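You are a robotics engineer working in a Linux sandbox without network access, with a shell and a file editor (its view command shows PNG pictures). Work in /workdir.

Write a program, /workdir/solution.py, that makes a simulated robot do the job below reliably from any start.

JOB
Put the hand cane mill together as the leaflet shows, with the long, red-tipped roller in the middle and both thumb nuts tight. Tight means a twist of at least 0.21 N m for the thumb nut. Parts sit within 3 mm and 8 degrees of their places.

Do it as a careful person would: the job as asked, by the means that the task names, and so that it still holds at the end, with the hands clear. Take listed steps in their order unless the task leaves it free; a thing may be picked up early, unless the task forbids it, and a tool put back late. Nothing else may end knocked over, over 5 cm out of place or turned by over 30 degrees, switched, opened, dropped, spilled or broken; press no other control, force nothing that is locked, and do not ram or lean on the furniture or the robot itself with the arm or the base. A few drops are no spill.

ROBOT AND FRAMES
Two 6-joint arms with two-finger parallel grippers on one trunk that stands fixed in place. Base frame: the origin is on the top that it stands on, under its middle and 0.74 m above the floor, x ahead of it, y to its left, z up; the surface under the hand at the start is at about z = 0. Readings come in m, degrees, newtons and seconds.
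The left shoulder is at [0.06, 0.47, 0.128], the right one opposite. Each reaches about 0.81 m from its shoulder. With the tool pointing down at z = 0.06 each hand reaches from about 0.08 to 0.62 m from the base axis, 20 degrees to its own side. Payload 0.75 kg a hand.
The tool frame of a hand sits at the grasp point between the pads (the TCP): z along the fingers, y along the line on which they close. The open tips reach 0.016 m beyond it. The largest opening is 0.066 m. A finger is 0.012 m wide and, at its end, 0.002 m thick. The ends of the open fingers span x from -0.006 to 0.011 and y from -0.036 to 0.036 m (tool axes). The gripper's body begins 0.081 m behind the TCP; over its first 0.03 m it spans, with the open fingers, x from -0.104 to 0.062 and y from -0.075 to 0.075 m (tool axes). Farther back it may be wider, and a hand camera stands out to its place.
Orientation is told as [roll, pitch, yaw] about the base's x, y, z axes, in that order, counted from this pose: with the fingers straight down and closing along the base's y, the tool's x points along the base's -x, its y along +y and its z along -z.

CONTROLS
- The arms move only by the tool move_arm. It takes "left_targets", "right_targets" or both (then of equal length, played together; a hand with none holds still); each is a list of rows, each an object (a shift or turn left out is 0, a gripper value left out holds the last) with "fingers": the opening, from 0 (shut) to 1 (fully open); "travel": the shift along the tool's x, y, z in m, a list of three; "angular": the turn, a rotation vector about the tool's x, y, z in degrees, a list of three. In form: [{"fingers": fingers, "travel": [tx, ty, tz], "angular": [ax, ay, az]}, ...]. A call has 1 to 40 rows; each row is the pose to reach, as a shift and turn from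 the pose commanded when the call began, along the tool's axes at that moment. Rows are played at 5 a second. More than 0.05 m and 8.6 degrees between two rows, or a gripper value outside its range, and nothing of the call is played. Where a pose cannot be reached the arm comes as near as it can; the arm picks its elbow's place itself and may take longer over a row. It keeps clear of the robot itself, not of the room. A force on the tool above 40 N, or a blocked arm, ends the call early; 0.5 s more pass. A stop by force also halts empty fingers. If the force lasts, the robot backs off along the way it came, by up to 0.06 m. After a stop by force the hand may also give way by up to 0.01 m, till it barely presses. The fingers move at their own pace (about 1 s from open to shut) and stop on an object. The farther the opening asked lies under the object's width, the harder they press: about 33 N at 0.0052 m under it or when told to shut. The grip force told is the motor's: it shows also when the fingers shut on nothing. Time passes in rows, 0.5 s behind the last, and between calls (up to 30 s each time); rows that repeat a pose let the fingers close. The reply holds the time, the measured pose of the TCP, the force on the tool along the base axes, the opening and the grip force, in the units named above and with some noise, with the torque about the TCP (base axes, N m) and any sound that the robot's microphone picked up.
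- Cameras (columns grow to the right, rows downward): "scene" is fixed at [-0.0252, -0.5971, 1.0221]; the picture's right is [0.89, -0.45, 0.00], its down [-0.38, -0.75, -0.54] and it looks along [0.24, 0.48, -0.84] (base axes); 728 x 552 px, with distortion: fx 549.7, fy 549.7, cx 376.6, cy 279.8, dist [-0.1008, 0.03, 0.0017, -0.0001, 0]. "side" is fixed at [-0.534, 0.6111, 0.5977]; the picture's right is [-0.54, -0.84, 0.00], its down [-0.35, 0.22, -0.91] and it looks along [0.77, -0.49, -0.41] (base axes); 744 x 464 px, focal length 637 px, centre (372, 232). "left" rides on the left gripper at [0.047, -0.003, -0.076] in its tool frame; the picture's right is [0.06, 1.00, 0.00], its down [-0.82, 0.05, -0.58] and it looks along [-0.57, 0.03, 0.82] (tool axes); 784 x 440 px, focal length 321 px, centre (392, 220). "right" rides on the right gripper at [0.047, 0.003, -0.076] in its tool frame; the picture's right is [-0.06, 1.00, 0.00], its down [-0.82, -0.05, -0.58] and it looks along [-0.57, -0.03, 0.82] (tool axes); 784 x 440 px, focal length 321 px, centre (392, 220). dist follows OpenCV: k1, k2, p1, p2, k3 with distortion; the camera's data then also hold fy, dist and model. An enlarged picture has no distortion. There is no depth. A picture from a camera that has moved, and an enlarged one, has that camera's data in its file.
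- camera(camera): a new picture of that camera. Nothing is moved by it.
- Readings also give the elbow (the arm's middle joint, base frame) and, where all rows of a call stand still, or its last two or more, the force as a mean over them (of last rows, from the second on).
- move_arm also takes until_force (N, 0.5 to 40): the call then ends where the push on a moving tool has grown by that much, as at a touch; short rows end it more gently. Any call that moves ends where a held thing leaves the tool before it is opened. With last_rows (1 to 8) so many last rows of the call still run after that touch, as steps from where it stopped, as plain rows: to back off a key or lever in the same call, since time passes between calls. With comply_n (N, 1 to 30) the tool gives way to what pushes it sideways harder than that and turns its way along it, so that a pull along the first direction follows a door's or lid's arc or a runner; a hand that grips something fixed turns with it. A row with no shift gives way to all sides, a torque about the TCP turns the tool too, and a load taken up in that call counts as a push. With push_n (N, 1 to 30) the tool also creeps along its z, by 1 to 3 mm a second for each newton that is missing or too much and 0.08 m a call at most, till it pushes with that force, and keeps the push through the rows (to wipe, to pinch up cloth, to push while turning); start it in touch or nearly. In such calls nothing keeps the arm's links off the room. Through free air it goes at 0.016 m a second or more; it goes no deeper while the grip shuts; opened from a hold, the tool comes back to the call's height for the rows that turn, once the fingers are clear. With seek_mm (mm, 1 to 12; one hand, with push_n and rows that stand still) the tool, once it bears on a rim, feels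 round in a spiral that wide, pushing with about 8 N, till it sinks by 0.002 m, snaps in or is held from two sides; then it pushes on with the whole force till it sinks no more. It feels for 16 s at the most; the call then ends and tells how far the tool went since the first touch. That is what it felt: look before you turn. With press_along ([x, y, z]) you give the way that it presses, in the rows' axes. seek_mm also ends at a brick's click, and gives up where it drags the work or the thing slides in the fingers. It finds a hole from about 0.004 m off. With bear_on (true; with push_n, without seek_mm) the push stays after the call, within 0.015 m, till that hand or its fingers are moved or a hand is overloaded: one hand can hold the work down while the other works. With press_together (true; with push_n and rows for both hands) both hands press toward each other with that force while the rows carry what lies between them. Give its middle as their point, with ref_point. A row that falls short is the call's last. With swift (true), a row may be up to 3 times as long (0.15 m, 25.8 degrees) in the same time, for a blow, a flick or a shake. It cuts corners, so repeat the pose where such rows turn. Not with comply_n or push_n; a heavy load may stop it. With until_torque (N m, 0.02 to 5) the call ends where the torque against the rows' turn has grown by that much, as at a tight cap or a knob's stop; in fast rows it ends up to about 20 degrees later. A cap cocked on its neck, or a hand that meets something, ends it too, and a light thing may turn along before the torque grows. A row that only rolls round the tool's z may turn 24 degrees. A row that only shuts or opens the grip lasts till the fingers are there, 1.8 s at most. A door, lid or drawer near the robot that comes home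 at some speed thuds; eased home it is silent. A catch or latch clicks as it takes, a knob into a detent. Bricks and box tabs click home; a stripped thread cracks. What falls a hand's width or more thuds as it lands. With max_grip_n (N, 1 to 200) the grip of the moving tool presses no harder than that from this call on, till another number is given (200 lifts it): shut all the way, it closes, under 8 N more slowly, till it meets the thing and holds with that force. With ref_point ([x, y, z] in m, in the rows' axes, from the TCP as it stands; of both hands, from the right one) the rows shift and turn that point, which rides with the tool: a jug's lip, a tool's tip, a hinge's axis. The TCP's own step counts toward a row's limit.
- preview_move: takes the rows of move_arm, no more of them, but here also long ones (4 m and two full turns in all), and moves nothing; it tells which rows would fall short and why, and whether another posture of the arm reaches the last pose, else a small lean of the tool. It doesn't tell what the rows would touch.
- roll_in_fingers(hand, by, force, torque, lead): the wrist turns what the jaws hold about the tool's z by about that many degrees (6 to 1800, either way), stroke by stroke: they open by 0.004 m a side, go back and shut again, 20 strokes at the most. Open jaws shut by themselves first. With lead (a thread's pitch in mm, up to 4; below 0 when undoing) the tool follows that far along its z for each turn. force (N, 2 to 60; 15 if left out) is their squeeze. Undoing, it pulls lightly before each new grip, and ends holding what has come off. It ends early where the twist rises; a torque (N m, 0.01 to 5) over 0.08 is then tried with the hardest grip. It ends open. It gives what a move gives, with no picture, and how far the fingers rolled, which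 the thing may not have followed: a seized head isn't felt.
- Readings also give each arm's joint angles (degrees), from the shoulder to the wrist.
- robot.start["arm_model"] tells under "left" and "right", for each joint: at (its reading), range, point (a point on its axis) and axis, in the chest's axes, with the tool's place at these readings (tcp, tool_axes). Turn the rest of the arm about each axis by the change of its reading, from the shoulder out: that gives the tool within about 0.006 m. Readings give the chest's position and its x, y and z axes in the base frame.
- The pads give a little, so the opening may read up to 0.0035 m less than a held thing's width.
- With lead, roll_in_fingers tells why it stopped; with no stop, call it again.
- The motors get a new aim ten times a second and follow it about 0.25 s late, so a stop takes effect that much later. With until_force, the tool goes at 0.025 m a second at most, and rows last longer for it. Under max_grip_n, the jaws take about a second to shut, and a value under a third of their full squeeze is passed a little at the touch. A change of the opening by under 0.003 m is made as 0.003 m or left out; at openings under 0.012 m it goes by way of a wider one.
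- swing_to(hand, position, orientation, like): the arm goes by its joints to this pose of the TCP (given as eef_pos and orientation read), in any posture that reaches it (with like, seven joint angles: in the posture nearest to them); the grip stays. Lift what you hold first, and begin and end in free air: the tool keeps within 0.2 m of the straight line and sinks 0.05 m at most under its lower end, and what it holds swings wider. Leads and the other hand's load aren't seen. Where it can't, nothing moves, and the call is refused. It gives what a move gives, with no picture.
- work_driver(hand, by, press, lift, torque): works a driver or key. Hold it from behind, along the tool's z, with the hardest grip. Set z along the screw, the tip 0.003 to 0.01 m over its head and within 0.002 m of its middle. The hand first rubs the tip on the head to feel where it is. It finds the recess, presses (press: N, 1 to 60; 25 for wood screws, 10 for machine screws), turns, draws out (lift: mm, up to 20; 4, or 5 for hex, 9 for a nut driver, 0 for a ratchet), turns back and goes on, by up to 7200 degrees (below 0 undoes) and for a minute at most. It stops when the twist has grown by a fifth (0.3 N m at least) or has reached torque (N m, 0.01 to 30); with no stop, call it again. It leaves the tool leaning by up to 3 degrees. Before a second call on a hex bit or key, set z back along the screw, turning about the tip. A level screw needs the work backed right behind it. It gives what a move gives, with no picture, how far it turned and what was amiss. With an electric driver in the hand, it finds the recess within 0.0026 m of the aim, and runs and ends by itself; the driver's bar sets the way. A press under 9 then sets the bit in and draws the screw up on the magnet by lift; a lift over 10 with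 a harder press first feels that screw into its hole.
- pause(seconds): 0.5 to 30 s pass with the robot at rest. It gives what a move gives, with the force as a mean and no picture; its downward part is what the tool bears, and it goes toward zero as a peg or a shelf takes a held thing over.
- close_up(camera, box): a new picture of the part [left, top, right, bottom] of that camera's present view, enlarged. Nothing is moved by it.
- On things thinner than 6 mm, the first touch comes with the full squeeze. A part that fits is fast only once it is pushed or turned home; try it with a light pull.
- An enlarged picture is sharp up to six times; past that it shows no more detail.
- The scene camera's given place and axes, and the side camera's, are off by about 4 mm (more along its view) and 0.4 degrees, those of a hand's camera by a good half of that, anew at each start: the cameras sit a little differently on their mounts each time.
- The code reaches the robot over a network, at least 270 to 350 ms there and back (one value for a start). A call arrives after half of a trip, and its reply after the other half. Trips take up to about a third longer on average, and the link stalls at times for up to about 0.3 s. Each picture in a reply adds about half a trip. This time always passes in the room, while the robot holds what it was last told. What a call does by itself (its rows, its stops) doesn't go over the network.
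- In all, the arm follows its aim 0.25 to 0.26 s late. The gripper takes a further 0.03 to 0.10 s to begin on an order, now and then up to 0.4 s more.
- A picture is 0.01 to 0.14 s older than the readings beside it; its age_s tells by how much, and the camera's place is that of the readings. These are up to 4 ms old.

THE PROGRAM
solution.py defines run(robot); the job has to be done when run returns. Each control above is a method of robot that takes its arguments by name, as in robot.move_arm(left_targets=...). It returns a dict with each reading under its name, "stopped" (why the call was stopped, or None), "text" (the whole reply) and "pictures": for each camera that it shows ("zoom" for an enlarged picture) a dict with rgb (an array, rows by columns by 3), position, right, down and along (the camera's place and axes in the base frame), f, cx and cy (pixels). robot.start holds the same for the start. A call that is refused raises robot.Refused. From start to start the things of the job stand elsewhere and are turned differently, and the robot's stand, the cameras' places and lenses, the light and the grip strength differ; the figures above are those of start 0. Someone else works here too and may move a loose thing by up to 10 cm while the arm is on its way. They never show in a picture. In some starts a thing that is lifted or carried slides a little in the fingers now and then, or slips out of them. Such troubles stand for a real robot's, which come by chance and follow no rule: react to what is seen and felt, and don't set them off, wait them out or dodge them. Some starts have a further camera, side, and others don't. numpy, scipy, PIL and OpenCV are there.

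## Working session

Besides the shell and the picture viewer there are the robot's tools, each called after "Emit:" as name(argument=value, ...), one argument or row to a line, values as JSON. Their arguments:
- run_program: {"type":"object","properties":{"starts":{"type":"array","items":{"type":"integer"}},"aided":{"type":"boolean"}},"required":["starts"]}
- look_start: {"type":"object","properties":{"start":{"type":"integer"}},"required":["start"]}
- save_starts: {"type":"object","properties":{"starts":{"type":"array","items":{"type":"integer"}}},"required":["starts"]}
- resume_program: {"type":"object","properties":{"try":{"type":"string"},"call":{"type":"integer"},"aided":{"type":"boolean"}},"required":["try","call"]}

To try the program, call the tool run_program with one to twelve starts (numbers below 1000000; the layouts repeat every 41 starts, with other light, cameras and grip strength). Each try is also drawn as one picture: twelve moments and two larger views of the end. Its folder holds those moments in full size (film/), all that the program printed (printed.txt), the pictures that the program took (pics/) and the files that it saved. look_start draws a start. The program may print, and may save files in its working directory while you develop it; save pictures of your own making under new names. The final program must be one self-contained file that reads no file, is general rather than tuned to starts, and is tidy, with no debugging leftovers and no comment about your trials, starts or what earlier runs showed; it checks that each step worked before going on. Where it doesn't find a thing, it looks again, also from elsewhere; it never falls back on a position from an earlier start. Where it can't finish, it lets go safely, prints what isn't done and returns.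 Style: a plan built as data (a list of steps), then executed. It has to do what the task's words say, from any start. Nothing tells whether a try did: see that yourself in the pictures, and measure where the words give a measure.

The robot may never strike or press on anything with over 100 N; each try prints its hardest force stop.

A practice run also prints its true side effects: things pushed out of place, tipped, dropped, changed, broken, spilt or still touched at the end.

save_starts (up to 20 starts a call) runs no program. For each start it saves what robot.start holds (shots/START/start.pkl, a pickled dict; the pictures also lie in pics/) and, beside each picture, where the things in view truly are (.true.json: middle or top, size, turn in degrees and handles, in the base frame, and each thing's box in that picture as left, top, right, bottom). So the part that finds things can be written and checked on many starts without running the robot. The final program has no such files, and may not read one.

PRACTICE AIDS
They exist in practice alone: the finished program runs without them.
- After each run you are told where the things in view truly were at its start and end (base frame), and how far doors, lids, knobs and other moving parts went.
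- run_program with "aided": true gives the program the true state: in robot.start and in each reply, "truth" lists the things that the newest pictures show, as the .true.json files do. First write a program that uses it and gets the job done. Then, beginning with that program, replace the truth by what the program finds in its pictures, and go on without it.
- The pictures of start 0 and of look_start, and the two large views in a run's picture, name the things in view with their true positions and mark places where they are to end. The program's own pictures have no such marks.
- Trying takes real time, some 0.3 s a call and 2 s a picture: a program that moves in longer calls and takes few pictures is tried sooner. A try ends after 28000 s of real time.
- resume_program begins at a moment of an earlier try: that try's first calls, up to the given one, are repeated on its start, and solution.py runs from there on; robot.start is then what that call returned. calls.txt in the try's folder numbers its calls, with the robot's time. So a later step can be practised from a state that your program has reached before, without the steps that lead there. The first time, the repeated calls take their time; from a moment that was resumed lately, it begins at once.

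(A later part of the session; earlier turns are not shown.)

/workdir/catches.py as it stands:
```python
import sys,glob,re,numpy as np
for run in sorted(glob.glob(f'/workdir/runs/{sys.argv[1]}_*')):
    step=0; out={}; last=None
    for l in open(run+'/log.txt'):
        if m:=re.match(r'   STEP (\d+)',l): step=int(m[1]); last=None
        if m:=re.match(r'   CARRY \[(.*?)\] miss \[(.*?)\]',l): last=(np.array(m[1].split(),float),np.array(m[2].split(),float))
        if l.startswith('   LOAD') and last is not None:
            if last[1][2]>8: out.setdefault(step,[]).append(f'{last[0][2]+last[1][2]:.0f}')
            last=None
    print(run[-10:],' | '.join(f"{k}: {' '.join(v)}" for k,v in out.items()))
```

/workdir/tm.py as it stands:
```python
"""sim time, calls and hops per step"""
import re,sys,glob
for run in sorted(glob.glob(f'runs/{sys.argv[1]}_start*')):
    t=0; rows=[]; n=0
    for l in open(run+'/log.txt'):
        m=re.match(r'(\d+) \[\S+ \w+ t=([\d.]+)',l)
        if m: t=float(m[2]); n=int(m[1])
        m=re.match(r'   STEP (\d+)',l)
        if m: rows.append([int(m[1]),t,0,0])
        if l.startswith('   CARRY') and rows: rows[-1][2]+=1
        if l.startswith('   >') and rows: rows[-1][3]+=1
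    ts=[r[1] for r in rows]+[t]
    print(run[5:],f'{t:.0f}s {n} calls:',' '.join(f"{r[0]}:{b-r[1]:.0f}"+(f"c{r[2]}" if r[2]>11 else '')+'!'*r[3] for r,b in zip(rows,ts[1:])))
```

```bash
cd /workdir && cat src/5_world.py dev.py t8.py g3.py build.py; cat lg.py
```

```text
# ---------------------------------------------------------------- what is known

ON_TABLE = spread((3, 3, 0.1), (0.1, 0.1, 3))
IN_HAND = spread((2.5, 1, 3), (1.2, 3, 3))     # in the tool's axes


class Thing:
    def __init__(self, kind, pose):
        self.kind, self.pose = kind, pose
        self.in_hand = None     # its pose in the tool's frame, while it is held
        self.clarity = 0        # the support with which it was last seen there
        self.fitted = False
        self.misses = 0         # pictures in a row that should have shown it and did not

    @property
    def middle(self):
        return apply(self.pose, self.kind.shape.middle)[0]

    @property
    def upright(self):
        return lean(self.pose) < 10

    def correct(self, change):
        self.pose = nudge(self.pose, change)


class World:
    """A Kalman filter over the errors of arms and cameras and the poses of things."""

    def __init__(self, cameras):
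        self.covariance, self.slots, self.things = np.zeros((0, 0)), {}, []
        for camera in cameras:
            camera.errors = np.zeros(len(camera.doubt))
            self.doubt(camera, camera.doubt)

    def scratch(self):
        """A copy in which guesses can be tried out."""
        other = World([])
        other.covariance, other.slots, other.things = self.covariance.copy(), dict(self.slots), self.things
        return other

    def doubt(self, member, deviations):
        """Sets aside how sure the filter was of a camera or thing."""
        if member not in self.slots:
            self.slots[member] = slice(len(self.covariance), len(self.covariance) + len(deviations))
            self.covariance = block_diag(self.covariance, np.eye(len(deviations)))
        slot = self.slots[member]
        self.covariance[slot], self.covariance[:, slot] = 0, 0
        self.covariance[slot, slot] = np.diag(deviations ** 2)

    def add(self, thing, deviations=ON_TABLE):
        self.things.append(thing)
        self.doubt(thing, deviations)
        return thing

    def of_kind(self, kind):
        return [thing for thing in self.things if thing.kind is kind]

    def solids(self, but=None):
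        """The (shape, pose) of all that is not in a hand."""
        return [(STAND, IDENTITY)] + [(thing.kind.shape, thing.pose) for thing in self.things
                                      if thing is not but and thing.in_hand is None]

    def occupied(self, guess):
        """Whether known things take up the room that a guess needs."""
        points = apply(guess.pose, guess.kind.shape.core)
        taken = np.any([(apply(inverse(pose), points) @ planes[:, :3].T + planes[:, 3] < 0).all(1)
                        for shape, pose in self.solids() for planes in shape.planes], axis=0)
        return taken.mean() > 0.15

    def blockers(self, picture, but=None):
        back = inverse(picture.view)
        return [(shape, back @ pose) for shape, pose in self.solids(but)] + picture.blockers

    def expect(self, picture, thing):
        """A thing's pose in the camera's frame, its rates of change and its covariance."""
        view = picture.view
        axes, carry = np.kron(np.eye(2), view[:3, :3].T), np.eye(6)
        carry[:3, 3:] = np.cross(thing.pose[:3, 3] - view[:3, 3], np.eye(3))
        rates = np.zeros((6, len(self.covariance)))
        rates[:, self.slots[picture.camera]] = -axes @ carry @ picture.view_rates
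        rates[:, self.slots[thing]] = axes
        noise = carry @ np.diag(spread(0.15, 0.04) ** 2) @ carry.T + np.diag(spread(0.1, 0.15) ** 2)
        return inverse(view) @ thing.pose, rates, rates @ self.covariance @ rates.T + axes @ noise @ axes.T

    def observe(self, picture, thing, turns=(0,), alone=False, credit=0):
        """Matches a thing, trying these turns about its axis, and learns from a sound match.

        With `alone` it learns about that thing only.  A match right where it is expected gets `credit` more support.
        """
        pose, rates, covariance = self.expect(picture, thing)
        blockers = self.blockers(picture, thing)
        tries = [(match(picture, thing.kind, pose @ spin(Z, turn), covariance, blockers), turn) for turn in turns]
        found, turn = max(tries, key=lambda pair: pair[0].merit)
        found.support += credit * (found.surprise < 1.8)
        if found.sound:
            thing.pose, thing.misses = thing.pose @ spin(Z, turn), 0
            gain = self.covariance @ rates.T @ inverse(covariance)
            if alone:
                gain *= np.isin(np.arange(len(gain)), np.r_[self.slots[thing]])[:, None]
            after = inverse(inverse(covariance) + found.information)
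            self.covariance -= gain @ (covariance - after) @ gain.T
            change = gain @ twist_from(pose @ spin(Z, turn), found.pose)
            for member in [thing] if alone else self.slots:
                member.correct(change[self.slots[member]])
        return found

    def prominence(self, picture, thing):
        """Pixels of edge that a thing should show."""
        pose = inverse(picture.view) @ thing.pose
        if not picture.shows(apply(pose, thing.kind.shape.corners)).any():
            return 0
        return Outline(picture, thing.kind.shape, pose, self.blockers(picture, thing), 40).length

    def learn(self, picture, but=None):
        """Takes the things in a picture as landmarks, and notes those that are not there."""
        slot = self.slots[picture.camera]
        self.covariance[slot, slot] += np.diag((0.005 * picture.camera.doubt) ** 2)
        sizes = {thing: self.prominence(picture, thing) for thing in self.things
                 if thing.in_hand is None and thing is not but and thing.kind not in (LEAFLET, BLOCK)}
        for thing in sorted(sizes, key=lambda thing: (thing.kind is not BASE, -sizes[thing]))[:6]:
            if sizes[thing] > 80:
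                found = self.observe(picture, thing)
                thing.misses += found.length > 150 and found.support < 0.5 * thing.kind.seen

    def measure_load(self, picture):
        """Measures how a held part sits in the fingers, which it may have slid in."""
        arm = picture.camera
        part, tool = arm.load, inverse(arm.mount)
        shape, axes = part.kind.shape, np.kron(np.eye(2), tool[:3, :3])
        blockers = [blocker for blocker in self.blockers(picture) if blocker is not picture.blockers[LOAD]]

        def fit(pose):
            return match(picture, part.kind, pose, axes @ np.diag(IN_HAND ** 2) @ axes.T, blockers)

        found = fit(tool @ part.in_hand)
        if not found.sound or found.support < 0.8 * part.clarity:
            far = min(48, shape.radius)
            x, z, angle = np.mgrid[-far:far:2, -12:far / 2:2, -45:46:2.5].reshape(3, -1)
            poses = tool @ shift(x, 0, z + 11) @ spin(Y, angle) @ shift(z=-11) @ part.in_hand
            for other in map(fit, leaders(shape, poses, rough_fits(picture, shape, poses, 1.5)[0], 5, 6)):
                if other.sound and other.support > found.support + 0.08:
                    found = other
        if found.sound:
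            picture.blockers[LOAD], part.clarity = (shape, found.pose), found.support
            self.learn(picture)
            part.in_hand = arm.mount @ found.pose
        return found.sound
"""development harness: recording, truth, overlays, checkpoints, mock robot"""
import os
for v in ('OMP_NUM_THREADS','OPENBLAS_NUM_THREADS'): os.environ[v]='1'
import sys,pickle,time,traceback,builtins
import numpy as np, cv2
import mill as m
from mill import *
cv2.setNumThreads(1)
np.set_printoptions(suppress=True,linewidth=200,precision=2)
KINDS={k.name:k for k in (BASE,BLOCK,LEAFLET,SHORT,LONG,TUBE,PLATE,NUT,BUSH,GEAR,CRANK)}
LIMIT=[2700]
class Overtime(Exception): pass
class Rec:
    def __init__(s,robot): s.r=robot; s.start=robot.start; s.Refused=robot.Refused; s.n=0; s.truth=robot.start.get('truth'); s.f=open('log.txt','w'); s.last=robot.start; s.wall=time.time()
    def __getattr__(s,n):
        if n.startswith('__'): raise AttributeError(n)
        def f(**k):
            t0=time.time(); r=getattr(s.r,n)(**k); s.n+=1; t1=time.time(); w=f'[{t0-s.wall:.1f}+{t1-t0:.1f}]'; s.wall=t1
            if r.get('truth'): s.truth=r['truth']
            if (r.get('t') or 0)>LIMIT[0]: raise Overtime()
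            if 'left_eef_pos' in r: s.last=r
            extra=[l for l in r['text'].split('\n') if not l.startswith(('left_','right_','t:','chest','left joints allow','right joints allow'))] if n not in('camera','close_up') else ''
            h=k.get('hand') or ('left' if 'left_targets' in k else 'right' if 'right_targets' in k else None); info=k.get('camera','')
            if h and h+'_eef_pos' in r: info=f"{h[0]} {np.array(r[h+'_eef_pos'])*1000} {np.array(r[h+'_orientation'])} gap {r[h+'_finger_gap']*1000:.1f} grip {r[h+'_gripper_force']} F {r[h+'_contact_force']}"
            s.f.write(f"{s.n} {w} {n} t={r.get('t')} {info} {r['stopped'] or ''} {extra or ''}\n"); s.f.flush()
            return r
        return f
    def log(s,*a): s.f.write('   '+' '.join(map(str,a))+'\n'); s.f.flush()
def truth_pose(t):
    k=KINDS[t['name']]; c=np.array(t['centre'])*1000
    if t['tilt']<5: return shift(c[0],c[1],22 if k is TUBE and c[2]>50 else 0)@spin(Z,t['yaw'])@shift(-51.5 if k is CRANK else 0)
    return shift(c[0],c[1])@spin(Z,t['yaw'])@min(k.rests,key=lambda r:abs(lean(r)-t['tilt']))
def draw(picture,things,blockers=(),colour=(255,0,255),im=None):
    im=picture.rgb[...,::-1].copy() if im is None else im
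    for shape,pose in things:
        o=Outline(picture,shape,pose,list(blockers),260)
        if len(o.marks):
            for u in o.project(pose)[0]: cv2.circle(im,(int(u[0]*16),int(u[1]*16)),9,colour,-1,cv2.LINE_AA,4)
    return im
STATE=dict(rec=None,pic=None,im=None,k=0,keep=[])
_match=m.match
def flush():
    if STATE['im'] is not None: cv2.imwrite(f"ov/{STATE['k']:03d}.jpg",STATE['im'],[1,88]); STATE['im']=None
def match(picture,kind,pose,cov,blockers):
    r=_match(picture,kind,pose,cov,blockers); rec=STATE['rec']; shape=kind.shape
    if rec and r.length and STATE.get('on',True):
        if STATE['pic'] is not picture: flush(); STATE.update(pic=picture,im=picture.rgb[...,::-1].copy(),k=rec.n)
        name=[k.name for k in KINDS.values() if k.shape is shape]; name=name[0] if name else '?'
        rec.log(f"{name}: sup {r.support:.2f} sur {r.surprise:.1f} len {r.length:.0f} d",twist_from(pose,r.pose)*[1,1,1,57.3,57.3,57.3])
        draw(picture,[(shape,r.pose)],blockers,(255,0,255) if r.support>(KINDS[name].seen if name in KINDS else .4) else (0,255,255),STATE['im'])
    return r
m.match=match
def start(robot):
    rec=STATE['rec']=Rec(robot); os.makedirs('ov',exist_ok=True)
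    def pr(*a,**k): builtins.print(*a,**k); rec.log('>',*a)
    m.print=pr
    return rec
def seed_truth(job,truth,base):
    job.base=job.world.add(Thing(BASE,shift(*base)),spread((10,10,.05),(.01,.01,2)))
    job.world.add(Thing(LEAFLET,shift(base[0]+325,base[1])@spin(Z,-90)))
    for t in truth:
        if t['name']!='leaflet': job.world.add(Thing(KINDS[t['name']],truth_pose(t)),spread((3,3,.1),(.1,.1,2)))
SHAPES=[FINGER,PALM,LIMB,STAND]+[k.shape for k in KINDS.values()]
class P(pickle.Pickler):
    def persistent_id(s,o):
        if isinstance(o,Rec): return ('rec',0)
        if isinstance(o,Relief): o.levels={}
        if isinstance(o,Kind): return ('kind',o.name)
        if isinstance(o,Place): return ('place',o.name)
        if isinstance(o,Shape) and o in SHAPES: return ('shape',SHAPES.index(o))
class U(pickle.Unpickler):
    def persistent_load(s,i): return STATE['rec'] if i[0]=='rec' else KINDS[i[1]] if i[0]=='kind' else SHAPES[i[1]] if i[0]=='shape' else next(t.place for t in PLAN if t.place and t.place.name==i[1])
def checkpoint(job,tag):
    with open(f'ck_{tag}.pkl','wb') as f: P(f).dump(job)
    STATE['rec'].log(f'CHECKPOINT {tag} call {STATE["rec"].n}')
def restore(path): return U(open(path,'rb')).load()


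def wrap(cls,name,after):
    f=getattr(cls,name)
    def g(self,*a,**k):
        r=f(self,*a,**k); after(self,r,*a); return r
    setattr(cls,name,g)
def ang(p): return f"{lean(p):.0f}/{heading(p):.0f}"
def instrument(rec):
    L=rec.log
    wrap(Job,'choose',lambda s,r,*a:L('CHOOSE',r[0].kind.name,r[0].pose[:3,3].round(),ang(r[0].pose),r[1].name,f'angle {180-lean(r[2].pose):.0f} w {r[2].width} tilt {180-lean(r[3]@r[2].pose):.0f}'))
    wrap(Job,'check_load',lambda s,r:L('LOAD',s.hold.seen,twist_from(s.hold.grip.pose,s.hold.present_grip.pose)*[1,1,1,57.3,57.3,57.3],f'gap {s.hold.arm.gap:.1f}'))
    wrap(Job,'carry',lambda s,r,p,*a:L('CARRY',p[:3,3].round(1),'miss',r.round(1)))
    wrap(Job,'confirm',lambda s,r,arm,part,seat,*a:L('SEATED',(part.pose[:3,3]-seat[:3,3]).round(1),ang(part.pose)))
    wrap(Workplace,'forget',lambda s,r,t:L('FORGET',t.kind.name,t.pose[:3,3].round()))
    wrap(World,'add',lambda s,r,t,*a:L('ADD',t.kind.name,t.middle.round(),ang(t.pose)))
    wrap(Arm,'roll',lambda s,r,*a:L('ROLL',a,r))
    pf=open('play.txt','w'); _play=Arm.play
    def play(s,path,change,learn=True):
        lag=s.lag.copy(); _play(s,path,change,learn)
        pf.write(' '.join(f'{v:.3f}' for v in [rec.n,s.side,learn,bool(s.load),len(path),*path[-1],*change,*lag,*(s.joints-path[-1])])+'\n'); pf.flush()
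    Arm.play=play
    c=m.candidates
    def cand(*a):
        on=STATE.get('on',True); STATE['on']=False; r=c(*a); STATE['on']=on
        L('CANDS',' '.join(f"{g.kind.name[0]}{g.kind.name.split()[-1][:2]}{lean(g.pose):.0f}({g.middle[0]:.0f},{g.middle[1]:.0f})={s:.2f}" for s,g in r[:9]),f'cpu {time.process_time():.0f}'); return r
    m.candidates=cand
def main(robot,first=0,last=99,ck=None):
    rec=start(robot); instrument(rec)
    try:
        job=restore(ck) if ck else Job(rec,PLAN)
        for i,step in list(enumerate(PLAN))[first:last]:
            rec.log('STEP',i,step.title,f'cpu {time.process_time():.0f}')
            if not job.attempt(step):
                checkpoint(job,'fail'); job.give_up(); builtins.print('NOT DONE',step.title); break
            if i: checkpoint(job,i)
        else: builtins.print('DONE')
    except Overtime: builtins.print('OVERTIME'); checkpoint(job,'fail')
    except Exception: builtins.print(traceback.format_exc()[-900:])
    builtins.print(rec.n,'calls cpu',round(time.process_time())); flush()
from mock import *
import mill as m
def load(run,tag):
    dev.STATE['rec']=type('R',(),dict(Refused=Exception))(); return restore(f'runs/{run}/ck_{tag}.pkl')
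def guard(arm,tool,gap):
    x,y,z=apply(inverse(arm.shoulder)@arm.shoulder@arm.links(arm.joints_for(tool))[-1] if 0 else arm.links(arm.joints_for(tool))[-1],hand_skin(gap,7)).T
    a,b=np.hypot(x,y)-119,z+128-83
    return (np.hypot(np.maximum(a,0),np.maximum(b,0))+np.minimum(np.maximum(a,b),0)).min()+3
if __name__=='__main__':
  for run,tag,kind in (('037_start13',18,CRANK),('037_start4',10,NUT)):
    job=load(run,tag); p=job.unfitted(kind)[0]; arm=job.arms[1]; rel=job.relief(); site=table_site(kind,p.pose); print(p.pose[:3,3],heading(p.pose))
    for g in kind.grips:
        for pose in site.poses:
            c,_=grip_costs(arm,Site(pose[None],site.way),[g],kind,rel)
            if np.isfinite(c[0]): t=pose@g.pose; print('  w',g.width,'at',g.pose[:3,3].round(),'tilt',round(180-lean(t)),'dir',round(np.degrees(np.arctan2(-t[1,2],-t[0,2]))),'cost',c[0].round(1),'guard',guard(arm,t,opening(g)).round(),arm.joints_for(t).round())
import dev,re
from dev import *
from scipy.optimize import minimize
D=sum((pickle.load(open(f'runs/036_start{n}/guard.pkl','rb')) for n in (3,6)),[])
S=[]
foot=np.array([60,470,0])
for tool,gap,t in D:
    if t=='every row is in reach': lab=0
    elif 'no clear posture' in t: lab=1
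    else: continue
    if distance(tool[:2,3],foot[:2])<210: S.append((shift(*-foot)@tool,gap,lab))
C=[]
for run in ('035_start13','035_start6','037_start13','037_start4'):
    for l in open(f'runs/{run}/log.txt'):
        if 'out of reach,' in l:
            m=re.search(r' ([lr]) \[(.*?)\] \[(.*?)\] gap ([\d.]+)',l); p=np.array(m[2].split(),float); o=np.array(m[3].split(),float)
            T=shift(*p)@spin(Z,o[2])@spin(Y,o[1])@spin(X,o[0])@DOWNWARD; M=np.diag([1,1 if m[1]=='l' else -1,1,1])
            C.append((shift(*-foot)@M@T@M,float(m[4]),2))
A=S+C; T=np.array([a[0] for a in A]); G=np.array([a[1] for a in A]); L=np.array([a[2] for a in A])
print(len(S),(L==1).sum())
def cyl(p,R,H):
    a,b=np.hypot(p[...,0],p[...,1])-R,p[...,2]-H
    return np.hypot(np.maximum(a,0),np.maximum(b,0))+np.minimum(np.maximum(a,b),0)
def loss(d):
    k=L<2; return np.logaddexp(0,np.where(L[k]==1,1,-1)*d[k]/1.5).sum()
def report(name,f,x0):
    best=None
    for s in range(4):
        r=minimize(lambda x:loss(f(x)),x0+np.random.default_rng(s).normal(0,6*(s>0),len(x0)),method='Powell',options=dict(maxfev=1500))
        if best is None or r.fun<best.fun: best=r
    d=f(best.x); print(name,round(best.fun),best.x.round(),'wrong',((d<0)!=(L==1))[L<2].sum(),'worst missed',np.sort(d[L==1])[-5:].round(),'worst false',np.sort(d[L==0])[:5].round(),'cases',d[L==2].round())
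u=np.linspace(0,1,7)
def seg(a,b):
    a,b=(np.stack(np.broadcast_arrays(*v,G),-1)[:,:3] for v in (a,b)); p=a[:,None]*(1-u[:,None])+b[:,None]*u[:,None]
    return np.einsum('nij,nkj->nki',T[:,:3,:3],p)+T[:,None,:3,3]
def f1(x):
    R1,H1,R2,H2,a,zr,rr,b,c,rf=x
    ds=[(seg((0,a,zr),(0,-a,zr)),rr)]+[(seg((0,s*(G/2+b),10),(0,s*(G/2+c),-65)),rf) for s in (1,-1)]
    return np.min([np.minimum(cyl(p,R1,H1),cyl(p,R2,H2)).min(1)-r for p,r in ds],0)
report('capsules',f1,np.array([100,75,60,160,55,-90,30,0,15,12.]))
def f2(x):
    R1,H1,R2,H2,a,zr,rr,b,c,rf=x
    ds=[(seg((0,a,zr),(0,-a,zr)),rr)]+[(seg((0,s*(b),10),(0,s*(c),-65)),rf) for s in (1,-1)]
    return np.min([np.minimum(cyl(p,R1,H1),cyl(p,R2,H2)).min(1)-r for p,r in ds],0)
report('capsules, fixed gap',f2,np.array([100,75,60,160,55,-90,30,33,48,12.]))
for g in (None,66):
    sk={k:hand_skin(g or k,14) for k in (32,37,48,66)}; n=min(map(len,sk.values()))
    P=np.array([apply(t,sk[int(round(k))][:n]) for t,k in zip(T,G)]); P=P[np.arange(len(P))[:,None],np.argsort(cyl(P,105,90),1)[:,:120]]
    report(f'skin {g}',lambda x:np.minimum(cyl(P,x[0],x[1]),cyl(P,x[2],x[3])).min(1)-x[4],np.array([100,75,70,160,10.]))
import glob,sys
def text(): return '\n\n'.join(open(f).read() for f in sorted(glob.glob('/workdir/src/*.py')))
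if __name__=='__main__':
    open('/workdir/mill.py','w').write(text())
    if 'final' in sys.argv: open('/workdir/solution.py','w').write(text())
import sys,glob,re
run='/workdir/runs/%03d_start%s'%(int(sys.argv[1].split('_')[0]),sys.argv[1].split('_')[1]); L=open(run+'/log.txt').read().split('\n')
a=sys.argv[2]; b=sys.argv[3] if len(sys.argv)>3 else a; pat=sys.argv[4] if len(sys.argv)>4 else '^   [A-Z>]'
on=False; n=''
for l in L:
    m=re.match(r'   STEP (\d+)',l)
    if m: on=int(a)<=int(m[1])<=int(b)
    m=re.match(r'(\d+) \[',l)
    if m: n=m[1]; l=re.sub(r' \[[\d.+]+\]','',l,count=1)
    if on and re.search(pat,l): print(n if l[:1]==' ' else '',re.sub(r' +',' ',l)[:int(sys.argv[5]) if len(sys.argv)>5 else 170])
```

```bash
cd /workdir && grep -h "out of reach" runs/037_start13/log.txt runs/037_start4/log.txt | grep -v '^   >' | cut -c1-420 | head -8; echo; grep -h "no way there" runs/037*/log.txt runs/037*/printed.txt | cut -c1-300 | head -4; echo; python3 lg.py 37_4 11 11 '^(\d|   (CHOOSE|>|CARRY|LOAD|SEATED))' 150 | head -50
```

```text
813 [0.0+0.5] move_arm t=2144.9 r [  77.2 -313.7   25.6] [-2.9 28.6  2. ] gap 48.1 grip 0.1 F [1.7, -0.3, 4.2]  ["right hand out of reach, approached as far as the arm can: row 1 (row 1: the arm would meet the robot's body; short by 0.004 m and 1.0 degrees)"]
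827 [0.0+0.6] move_arm t=2184.7 r [  75.7 -314.8   26. ] [-3.2 28.7  1.8] gap 48.1 grip 0.2 F [2.9, 1.1, 4.2]  ["right hand out of reach, approached as far as the arm can: row 1 (row 1: the arm would meet the robot's body; short by 0.004 m and 1.0 degrees)"]
842 [0.0+1.5] move_arm t=2234.4 r [  76.2 -314.6   25.6] [   2.9  -28.6 -178.7] gap 48.1 grip 0.0 F [4.8, 3.9, 2.2]  ["right hand out of reach, approached as far as the arm can: row 1 (row 1: the arm would meet the robot's body; short by 0.005 m and 1.0 degrees)"]
857 [0.0+1.6] move_arm t=2278.7 r [  76.4 -314.    26.2] [-2.8 28.6  2.2] gap 48.1 grip 0.1 F [0.9, -0.6, 6.3]  ["right hand out of reach, approached as far as the arm can: row 1 (row 1: the arm would meet the robot's body; short by 0.004 m and 1.0 degrees)"]
872 [0.0+1.5] move_arm t=2328.5 r [  76.2 -314.5   25.7] [   3.1  -28.7 -178.8] gap 48.1 grip 0.1 F [4.4, 4.4, 3.4]  ["right hand out of reach, approached as far as the arm can: row 1 (row 1: the arm would meet the robot's body; short by 0.004 m and 1.0 degrees)"]
886 [0.0+1.5] move_arm t=2363.3 r [  76.7 -314.5   25.7] [   2.7  -28.4 -178.8] gap 48.1 grip 0.1 F [3.7, 2.8, 4.6]  ["right hand out of reach, approached as far as the arm can: row 1 (row 1: the arm would meet the robot's body; short by 0.005 m and 1.0 degrees)"]
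900 [0.0+1.6] move_arm t=2398.1 r [  76.2 -314.2   25.9] [   3.   -28.5 -178.8] gap 48.1 grip 0.1 F [3.3, 0.5, 5.5]  ["right hand out of reach, approached as far as the arm can: row 1 (row 1: the arm would meet the robot's body; short by 0.005 m and 1.0 degrees)"]
420 [0.0+1.2] move_arm t=1061.2 r [  37.7 -289.    31.7] [  2.9  21.5 -10.3] gap 48.0 grip 0.0 F [0.9, -3.2, 5.4]  ["right hand out of reach, approached as far as the arm can: row 1 (row 1: the arm would meet the robot's body; short by 0.006 m and 1.0 degrees)", 'stops so far: 6, the hardest at 40 N']

   > Trying to fit the right thumb nut: it found no way there; nothing moved
   > Trying to fit the right thumb nut: it found no way there; nothing moved
   > Trying to fit the right thumb nut: it found no way there; nothing moved
   > Trying to fit the right thumb nut: it found no way there; nothing moved

412  CHOOSE thumb nut [ 34. -293. 0.] 0/-12 right angle 21 w 30 tilt 21
 413 swing_to t=1042.5 r [297.2 -41.8 204.1] [ -0.2 -2.5 113.7] gap 44.0 grip 0.1 F [-4.3, -6.6, 0.0] ['stops so far: 6, the hardest at 40 N']
 414 move_arm t=1045.9 r [ 241.8 -137.2 275. ] [-17.6 -15. 115.5] gap 44.0 grip 0.0 F [1.6, 1.5, 0.1] ['stops so far: 6, the hardest at 40 N']
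 415 move_arm t=1054.1 r [ 52.6 -293.6 75.9] [ 2.6 22.1 -9.5] gap 44.0 grip 0.2 F [1.2, 4.8, 0.1] ['stops so far: 6, the hardest at 40 N']
 416 move_arm t=1055.3 r [ 52.9 -293.7 75.9] [ 2.4 22. -9.9] gap 48.0 grip 0.1 F [-1.4, -0.5, -3.6] ['stops so far: 6, the hardest at 40 N']
 417 camera t=None right 
 418 move_arm t=1058.0 r [ 42.6 -292.2 44.7] [ 2.4 21.9 -9.9] gap 48.0 grip 0.1 F [-4.1, -3.9, -2.0] ['stops so far: 6, the hardest at 40 N']
 419 move_arm t=1060.2 r [ 37.3 -289.8 31.9] [ 2.7 21.6 -10.3] gap 48.0 grip 0.1 F [0.5, -5.0, 2.2] ['stops so far: 6, the hardest at 40 N']
 420 move_arm t=1061.2 r [ 37.7 -289. 31.7] [ 2.9 21.5 -10.3] gap 48.0 grip 0.0 F [0.9, -3.2, 5.4] ["right hand out of reach, approached as far as the 
420  > Trying to fit the right thumb nut: right arm stopped: out of reach
 421 pause t=1063.0 ['stops so far: 6, the hardest at 40 N']
421  CHOOSE thumb nut [ 35. -294. 0.] 0/-12 right angle 21 w 30 tilt 21
 422 swing_to t=1064.0 r [ 37.6 -289.2 31.5] [ 2.9 21.5 -10.2] gap 48.0 grip 0.2 F [0.0, 2.0, 4.4] ['stops so far: 6, the hardest at 40 N']
 423 move_arm t=1070.1 r [ 45.7 -259.5 141.8] [24.9 -3.7 79.8] gap 48.0 grip 0.2 F [-0.8, 1.7, -0.4] ['stops so far: 6, the hardest at 40 N']
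 424 move_arm t=1076.1 r [ 52.6 -292.4 257.6] [ -3.2 -22.4 171.5] gap 48.0 grip 0.0 F [0.3, 4.9, 2.4] ['stops so far: 6, the hardest at 40 N']
 425 move_arm t=1079.9 r [ 52.8 -294.7 75.5] [ -2.6 -22.3 170.4] gap 48.0 grip 0.1 F [-1.7, -6.8, -3.3] ['stops so far: 6, the hardest at 40 N']
 426 move_arm t=1081.1 r [ 53. -294.3 75.8] [ -2.6 -22.3 170.3] gap 48.0 grip 0.0 F [-1.3, -4.5, -2.8] ['stops so far: 6, the hardest at 40 N']
 427 camera t=None right 
 428 move_arm t=1084.0 r [ 41.6 -291.9 44.8] [ -2.3 -21.8 169.7] gap 48.0 grip 0.1 F [0.5, -1.7, -2.3] ['stops so far: 6, the hardest at 40 N']
 429 move_arm t=1086.2 r [ 37.3 -288.4 31.9] [ -3. -21.8 170. ] gap 48.0 grip 0.1 F [-0.6, -3.5, 5.3] ['stops so far: 6, the hardest at 40 N']
 430 move_arm t=1087.2 r [ 37.3 -288.4 31.9] [ -3. -21.8 170. ] gap 48.0 grip 0.2 F [-0.4, -3.5, 1.2] ["right hand out of reach, approached as far as t
430  > Trying to fit the right thumb nut: right arm stopped: out of reach
 431 pause t=1088.9 ['stops so far: 6, the hardest at 40 N']
431  CHOOSE thumb nut [ 34. -294. -0.] 0/-13 right angle 21 w 30 tilt 21
431  > Trying to fit the right thumb nut: it found no way there; nothing moved
 432 pause t=1091.1 ['stops so far: 6, the hardest at 40 N']
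432  CHOOSE thumb nut [ 34. -294. -0.] 0/-13 right angle 21 w 30 tilt 21
432  > Trying to fit the right thumb nut: it found no way there; nothing moved
 433 pause t=1093.2 ['stops so far: 6, the hardest at 40 N']
433  CHOOSE thumb nut [ 34. -294. -0.] 0/-13 right angle 21 w 30 tilt 21
433  > Trying to fit the right thumb nut: it found no way there; nothing moved
 434 pause t=1095.4 ['stops so far: 6, the hardest at 40 N']
434  CHOOSE thumb nut [ 34. -294. -0.] 0/-13 right angle 21 w 30 tilt 21
434  > Trying to fit the right thumb nut: it found no way there; nothing moved
 435 pause t=1097.5 ['stops so far: 6, the hardest at 40 N']
435  CHOOSE thumb nut [ 34. -294. -0.] 0/-13 right angle 21 w 30 tilt 21
435  > Trying to fit the right thumb nut: it found no way there; nothing moved
 436 pause t=1099.9 ['stops so far: 6, the hardest at 40 N']
 437 swing_to t=1100.9 r [ 37.2 -288.4 31.8] [ -3. -21.8 170. ] gap 48.0 grip 0.0 F [-0.4, 1.4, 3.4] ['stops so far: 6, the hardest at 40 N']
 438 move_arm t=1104.8 r [ 34.4 -288.5 212.1] [ -3.3 -22.7 171.4] gap 48.0 grip 0.0 F [-0.2, -0.9, -3.7] ['stops so far: 6, the hardest at 40 N']
 439 move_arm t=1111.8 r [ 199.3 -379.4 244.2] [ 7.4 -8.5 68.9] gap 48.0 grip 0.0 F [1.7, 0.8, 1.8] ['stops so far: 6, the hardest at 40 N']
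 440 move_arm t=1118.6 r [ 185.3 -557.4 283.2] [ 0.2 0.4 -34.9] gap 48.0 grip 0.1 F [3.8, -1.8, 2.8] ['stops so far: 6, the hardest at 40 N']
```

```bash
cd /workdir; python3 tm.py 037 | head -40
```

```text
037_start0 2012s 772 calls: 0:142 1:214 2:0 3:70 4:73 5:57 6:74c15 7:154c21 8:62 9:84 10:138 11:60 12:109 13:110c12 14:91 15:169 16:92 17:85 18:90 19:127c14! 20:12
037_start1 2198s 881 calls: 0:138 1:294 2:73! 3:61 4:60 5:193c22 6:85c16 7:138c18 8:61 9:51 10:121 11:58 12:114 13:84c13 14:97 15:169c17 16:79 17:168!! 18:73 19:69 20:12
037_start12 1996s 816 calls: 0:122 1:177 2:64 3:72 4:99! 5:331c20 6:75 7:140c22 8:97c28 9:130 10:101 11:62 12:110 13:95 14:321c120!!!!!!!
037_start13 2419s 905 calls: 0:130 1:293 2:63 3:76 4:57 5:235c22 6:88c15 7:144c20 8:61 9:75 10:111 11:64 12:117 13:104 14:82 15:168 16:92 17:80 18:78 19:301!!!!!!!
037_start15 2056s 828 calls: 0:128 1:226 2:0 3:74 4:71 5:123! 6:73c17 7:152c23 8:62 9:123 10:103 11:66 12:102 13:104c13 14:76 15:85 16:100 17:85 18:85 19:204c25!! 20:15
037_start21 2343s 907 calls: 0:141 1:260 2:0 3:227c18! 4:71 5:121 6:72c15 7:74c14 8:56 9:49 10:118 11:47 12:112 13:87 14:152! 15:425c15!! 16:86 17:79 18:78 19:77 20:11
037_start4 1119s 440 calls: 0:134 1:248 2:0 3:87!! 4:66 5:139!!!! 6:74c17 7:65c12 8:59 9:57 10:113 11:78!!!!!!!
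037_start5 2059s 794 calls: 0:128 1:266 2:0 3:65 4:58 5:56 6:74c16 7:146c18 8:76 9:119 10:118 11:59 12:107 13:103c12 14:81 15:103c13 16:85 17:166 18:75 19:162c14! 20:13
037_start7 2307s 893 calls: 0:154 1:302 2:62 3:147c41 4:73 5:63 6:72c15 7:151c21 8:108c22 9:139 10:115 11:65 12:105 13:118c18 14:79 15:109 16:92 17:79 18:103 19:158c18! 20:13
037_start9 2494s 1012 calls: 0:117 1:221 2:0 3:61 4:226c16!! 5:188c12 6:67c12 7:72c15 8:206c83 9:125!! 10:100 11:60 12:122 13:86 14:76 15:83 16:81 17:155 18:165c14 19:271c23!! 20:11
```

```bash
cd /workdir && python3 lg.py 37_7 8 8 '^(\d|   (CHOOSE|>|CARRY|LOAD|SEATED))' 130 | sed -n 25,90p | grep -v camera | cut -c1-128
```

```text
427  LOAD True [0.06 1.31 0.13 0.28 0.23 0.23] gap 49.8
 428 move_arm t=1084.0 l [298.5 50.1 165.1] [ -2.3 -9.7 -89.6] gap 49.8 grip 31.2 F [-1.1, 1.8, -5.3] 
428  CARRY [299.4 50.6 143.3] miss [-0.4 0.6 3.2]
 429 move_arm t=1086.0 l [298.8 49.8 163.9] [ -2.3 -9.8 -89.6] gap 49.8 grip 30.9 F [-2.7, 3.2, -7.4] 
429  CARRY [299.4 50.6 143.3] miss [-0.1 0.2 2. ]
 430 move_arm t=1087.8 l [299.1 49.8 162.1] [ -2.4 -9.6 -89.5] gap 49.8 grip 30.6 F [-1.8, 0.3, -6.2] 
430  CARRY [299.4 50.7 143.3] miss [0.1 0.2 0.2]
 431 move_arm t=1090.3 l [298.9 49.4 152.6] [ -2.4 -9.8 -89.5] gap 49.8 grip 30.9 F [-0.3, 0.7, -4.3] 
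431  CARRY [299.4 50.6 132.3] miss [-0.3 -0.3 1.6]
 432 move_arm t=1092.8 l [299. 49.4 143. ] [ -2.7 -9.6 -89.4] gap 49.8 grip 30.8 F [-4.0, 6.2, -7.4] 
432  CARRY [299.4 50.6 123. ] miss [-0.5 -0.4 1.4]
 433 move_arm t=1095.3 l [299.3 49.7 137. ] [ -2.6 -9.8 -89.3] gap 49.8 grip 31.4 F [4.1, -5.7, 5.3] 
433  CARRY [299.4 50.6 113.3] miss [-0.3 -0.3 5. ]
 434 move_arm t=1097.8 l [299.2 49.9 137. ] [ -2.1 -10.5 -89.3] gap 49.5 grip 30.9 F [-5.1, 7.9, -2.4] 
434  CARRY [299.4 50.6 107.3] miss [-0.3 -0.4 11. ]
435  LOAD True [-0.16 1.29 0.07 0.39 -0.61 0.17] gap 49.5
 436 move_arm t=1100.3 l [299.2 49.8 141.5] [ -2.5 -10.6 -89.3] gap 49.5 grip 31.3 F [1.3, -3.9, -2.2] 
436  CARRY [300.6 50.6 122.4] miss [-1.7 -0.4 0.4]
 437 move_arm t=1102.0 l [299.2 49.7 141.6] [ -2.6 -10.3 -89.3] gap 49.5 grip 31.3 F [-1.5, 2.1, -3.6] 
437  CARRY [300.7 50.6 122.4] miss [-1.8 -0.4 0.6]
 438 move_arm t=1103.7 l [299.2 49.7 141.6] [ -2.6 -10.3 -89.3] gap 49.5 grip 30.4 F [-3.2, 5.3, -5.7] 
438  CARRY [300.7 50.5 122.4] miss [-1.8 -0.3 0.5]
 439 move_arm t=1105.4 l [299.3 49.7 141.6] [ -2.6 -10.3 -89.3] gap 49.5 grip 31.3 F [-5.0, 4.5, -4.6] 
439  CARRY [300.7 50.5 122.4] miss [-1.7 -0.3 0.5]
 440 move_arm t=1107.1 l [299.3 49.7 141.5] [ -2.6 -10.3 -89.3] gap 49.5 grip 30.9 F [1.4, -4.5, 3.9] 
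440  CARRY [300.7 50.5 122.4] miss [-1.7 -0.3 0.4]
 441 move_arm t=1109.7 l [299.6 50. 137. ] [ -2.1 -11.1 -89.3] gap 49.5 grip 30.2 F [-6.0, 5.0, 2.3] 
441  CARRY [300.6 50.6 111.4] miss [-1.4 -0.5 6.9]
 442 move_arm t=1112.2 l [299.6 50.1 136.9] [ -1.7 -11.5 -89.3] gap 49.5 grip 31.1 F [-13.3, 17.3, -1.0] 
442  CARRY [300.6 50.6 107.3] miss [-1.3 -0.6 10.9]
443  LOAD True [-0.29 1.58 -0.09 -0.45 -1.58 0.11] gap 49.5
 444 move_arm t=1114.8 l [299.5 50. 140.6] [ -2.8 -11.7 -89.1] gap 49.5 grip 31.2 F [-4.3, 2.1, -5.0] 
444  CARRY [299. 51.8 122.4] miss [-0.1 -1.6 -0.6]
 445 move_arm t=1116.5 l [299.5 50.9 140.5] [ -3. -11.6 -89.1] gap 49.5 grip 31.7 F [-0.3, -2.7, -3.3] 
445  CARRY [299.4 51.9 122.4] miss [-0.5 -0.7 -0.7]
 446 move_arm t=1118.3 l [299.8 49.9 142.7] [ -3. -11.8 -89.1] gap 49.5 grip 31.1 F [2.8, -9.3, 2.4] 
446  CARRY [299.4 51.8 122.4] miss [-0.3 -1.7 1.5]
 447 move_arm t=1120.0 l [299.6 51.6 138.8] [ -3. -11.6 -89.1] gap 49.5 grip 30.9 F [-4.7, 1.6, -6.9] 
447  CARRY [299.4 51.9 122.4] miss [-0.5 -0. -2.4]
 448 move_arm t=1121.6 l [299.7 51.3 142.7] [ -3.1 -11.5 -89.1] gap 49.5 grip 30.6 F [0.4, -5.8, -0.5] 
448  CARRY [299.4 51.8 122.4] miss [-0.4 -0.1 1.5]
 449 move_arm t=1124.4 l [299.7 51.1 131.6] [ -3. -11.6 -89. ] gap 49.5 grip 30.7 F [2.7, -9.7, 1.8] 
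449  CARRY [299.4 51.8 111.4] miss [-0.6 -0.5 1.4]
 450 move_arm t=1126.7 l [299.8 51.6 127.1] [ -2.9 -11.6 -88.9] gap 49.5 grip 31.7 F [-6.0, 2.5, -2.6] 
450  CARRY [299.4 51.8 105. ] miss [-0.6 -0.1 3.3]
451  LOAD True [-0.23 1.56 -0.06 -0.5 -1.56 0.09] gap 49.5
 452 move_arm t=1129.1 l [303.7 53.3 127.4] [ -2.7 -11.7 -89. ] gap 65.7 grip 0.0 F [0.4, -1.7, -0.2] 
 453 move_arm t=1132.1 l [307.6 61.4 185. ] [ -1.9 -12.3 -89.6] gap 65.7 grip 0.0 F [2.1, -3.3, -0.6] 
454  SEATED [ 0.7 0.2 -0.1] 0/-90
```

```bash
cd /workdir && python3 lg.py 37_9 8 8 '^(   (CHOOSE|>|CARRY|LOAD|SEATED))' 130 | cut -c1-100 | awk 'NR<=40 || NR>=92'; python3 catches.py 037
```

```text
376  CHOOSE bridge plate [446. 177. -0.] 0/-96 left angle 0 w 50 tilt 0
385  LOAD True [ 1.52 1.18 -0.45 0.16 0.26 -0.12] gap 49.5
387  LOAD True [ 1.47 1.13 -0.37 0.2 0.3 -0.07] gap 49.5
390  LOAD True [ 1.56 1.12 -0.42 0.1 0.26 -0.08] gap 49.5
391  CARRY [301.1 145.6 175.3] miss [ 0.4 -0.7 -1.2]
392  LOAD True [ 1.47 1.03 -0.38 0.41 0.26 -0.03] gap 49.5
393  CARRY [301.3 145.5 143.3] miss [-1. 1. 1.6]
394  CARRY [301.2 145.5 143.3] miss [-0.4 0.2 1.3]
395  CARRY [301.1 145.5 132.3] miss [-0.1 0.3 0.7]
396  CARRY [301.1 145.5 122. ] miss [-0.3 0.1 0.8]
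397  CARRY [301.1 145.5 111.8] miss [-0.1 0.2 7.1]
398  CARRY [301.1 145.5 107.9] miss [-0.1 0.1 11. ]
399  LOAD True [ 1.47 1.15 -0.34 0.05 -0.33 -0.11] gap 49.5
400  CARRY [302.1 145.6 123. ] miss [-0.9 0.1 1.4]
401  CARRY [302.3 145.7 122.9] miss [-1.2 0.1 -0.1]
402  CARRY [302.3 145.5 122.9] miss [-1.3 0.2 0.2]
403  CARRY [302.4 145.5 122.9] miss [-1.4 0.2 -0. ]
404  CARRY [302.5 145.5 122.9] miss [-1.4 0.3 0.1]
405  CARRY [302.3 145.5 111.9] miss [-1.3 0.4 7.1]
406  CARRY [302.3 145.5 108. ] miss [-1.2 0.4 11. ]
407  LOAD True [ 1.46 1.18 -0.6 0.14 -0.99 -0.18] gap 49.5
408  CARRY [301. 146.8 123.3] miss [-0. -1. -0.3]
409  CARRY [301.1 146.8 123.3] miss [-0.2 -0.7 -1. ]
410  CARRY [301.1 146.8 123.3] miss [-0.3 -0.8 -0.8]
411  CARRY [301.1 146.8 123.3] miss [-0.3 0.3 -0.6]
412  CARRY [301.1 146.7 112.3] miss [-0.2 0.3 7. ]
413  CARRY [301.1 146.7 108.3] miss [-0.1 0.3 11. ]
414  LOAD True [ 1.44 1.19 -1.02 0.66 -1.7 -0.29] gap 49.5
415  CARRY [299.9 145.5 123.8] miss [0.9 0.4 0.6]
416  CARRY [299.9 145.5 123.8] miss [0.8 0.4 0.7]
417  CARRY [299.9 145.5 123.8] miss [0.8 0.4 0.7]
418  CARRY [299.9 145.5 123.8] miss [0.9 0.4 0.7]
419  CARRY [299.9 145.5 123.8] miss [0.9 0.4 0.6]
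420  CARRY [299.9 145.5 112.8] miss [0.2 0.4 6.8]
421  CARRY [299.9 145.5 108.6] miss [ 0.3 0.2 11. ]
422  LOAD True [ 1.36 1.18 -1.07 0.74 -2.49 -0.33] gap 49.5
423  CARRY [301.1 144.3 123.7] miss [-0.3 1.7 -3.2]
424  CARRY [301.3 144.2 123.7] miss [-0.4 1.8 -3.1]
425  CARRY [301.3 144.2 123.7] miss [-0.5 1.9 -2.3]
426  CARRY [301.3 144.2 123.7] miss [-0.5 1.9 -2.2]
478  LOAD True [ -0.72 1.26 -0.33 -0.44 -13.04 -0.53] gap 49.5
479  CARRY [303.2 144.3 117.2] miss [-2.6 1.1 -3.1]
480  CARRY [303.5 144.8 117.1] miss [-2.8 0.7 -3.1]
481  CARRY [303.5 144.8 117.1] miss [-2.8 0.6 -3.1]
482  CARRY [303.5 144.8 117.1] miss [-2.8 0.5 -3.1]
483  CARRY [303.5 144.8 117.1] miss [-2.9 0.6 -2.9]
484  CARRY [303.3 145. 106.1] miss [-2.4 0.2 7. ]
485  CARRY [303.3 145. 105. ] miss [-2.4 0.2 8. ]
486  LOAD True [ -0.74 1.33 -0.37 -0.66 -15.62 -0.84] gap 49.5
489  SEATED [ 0.1 -0.9 -0.5] 1/-90
037_start0 13: 114
037_start1 
37_start12 8: 119 119 119 | 14: 117 116 118 118 117 119 119 119 119 119 120 119 119 122 123 124 123 124 122 121
37_start13 
37_start15 13: 120
37_start21 
037_start4 
037_start5 
037_start7 3: 34 36 34 34 34 34 | 8: 118 118 | 13: 119 117
037_start9 8: 119 119 119 120 120 120 120 119 114 114 113
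```

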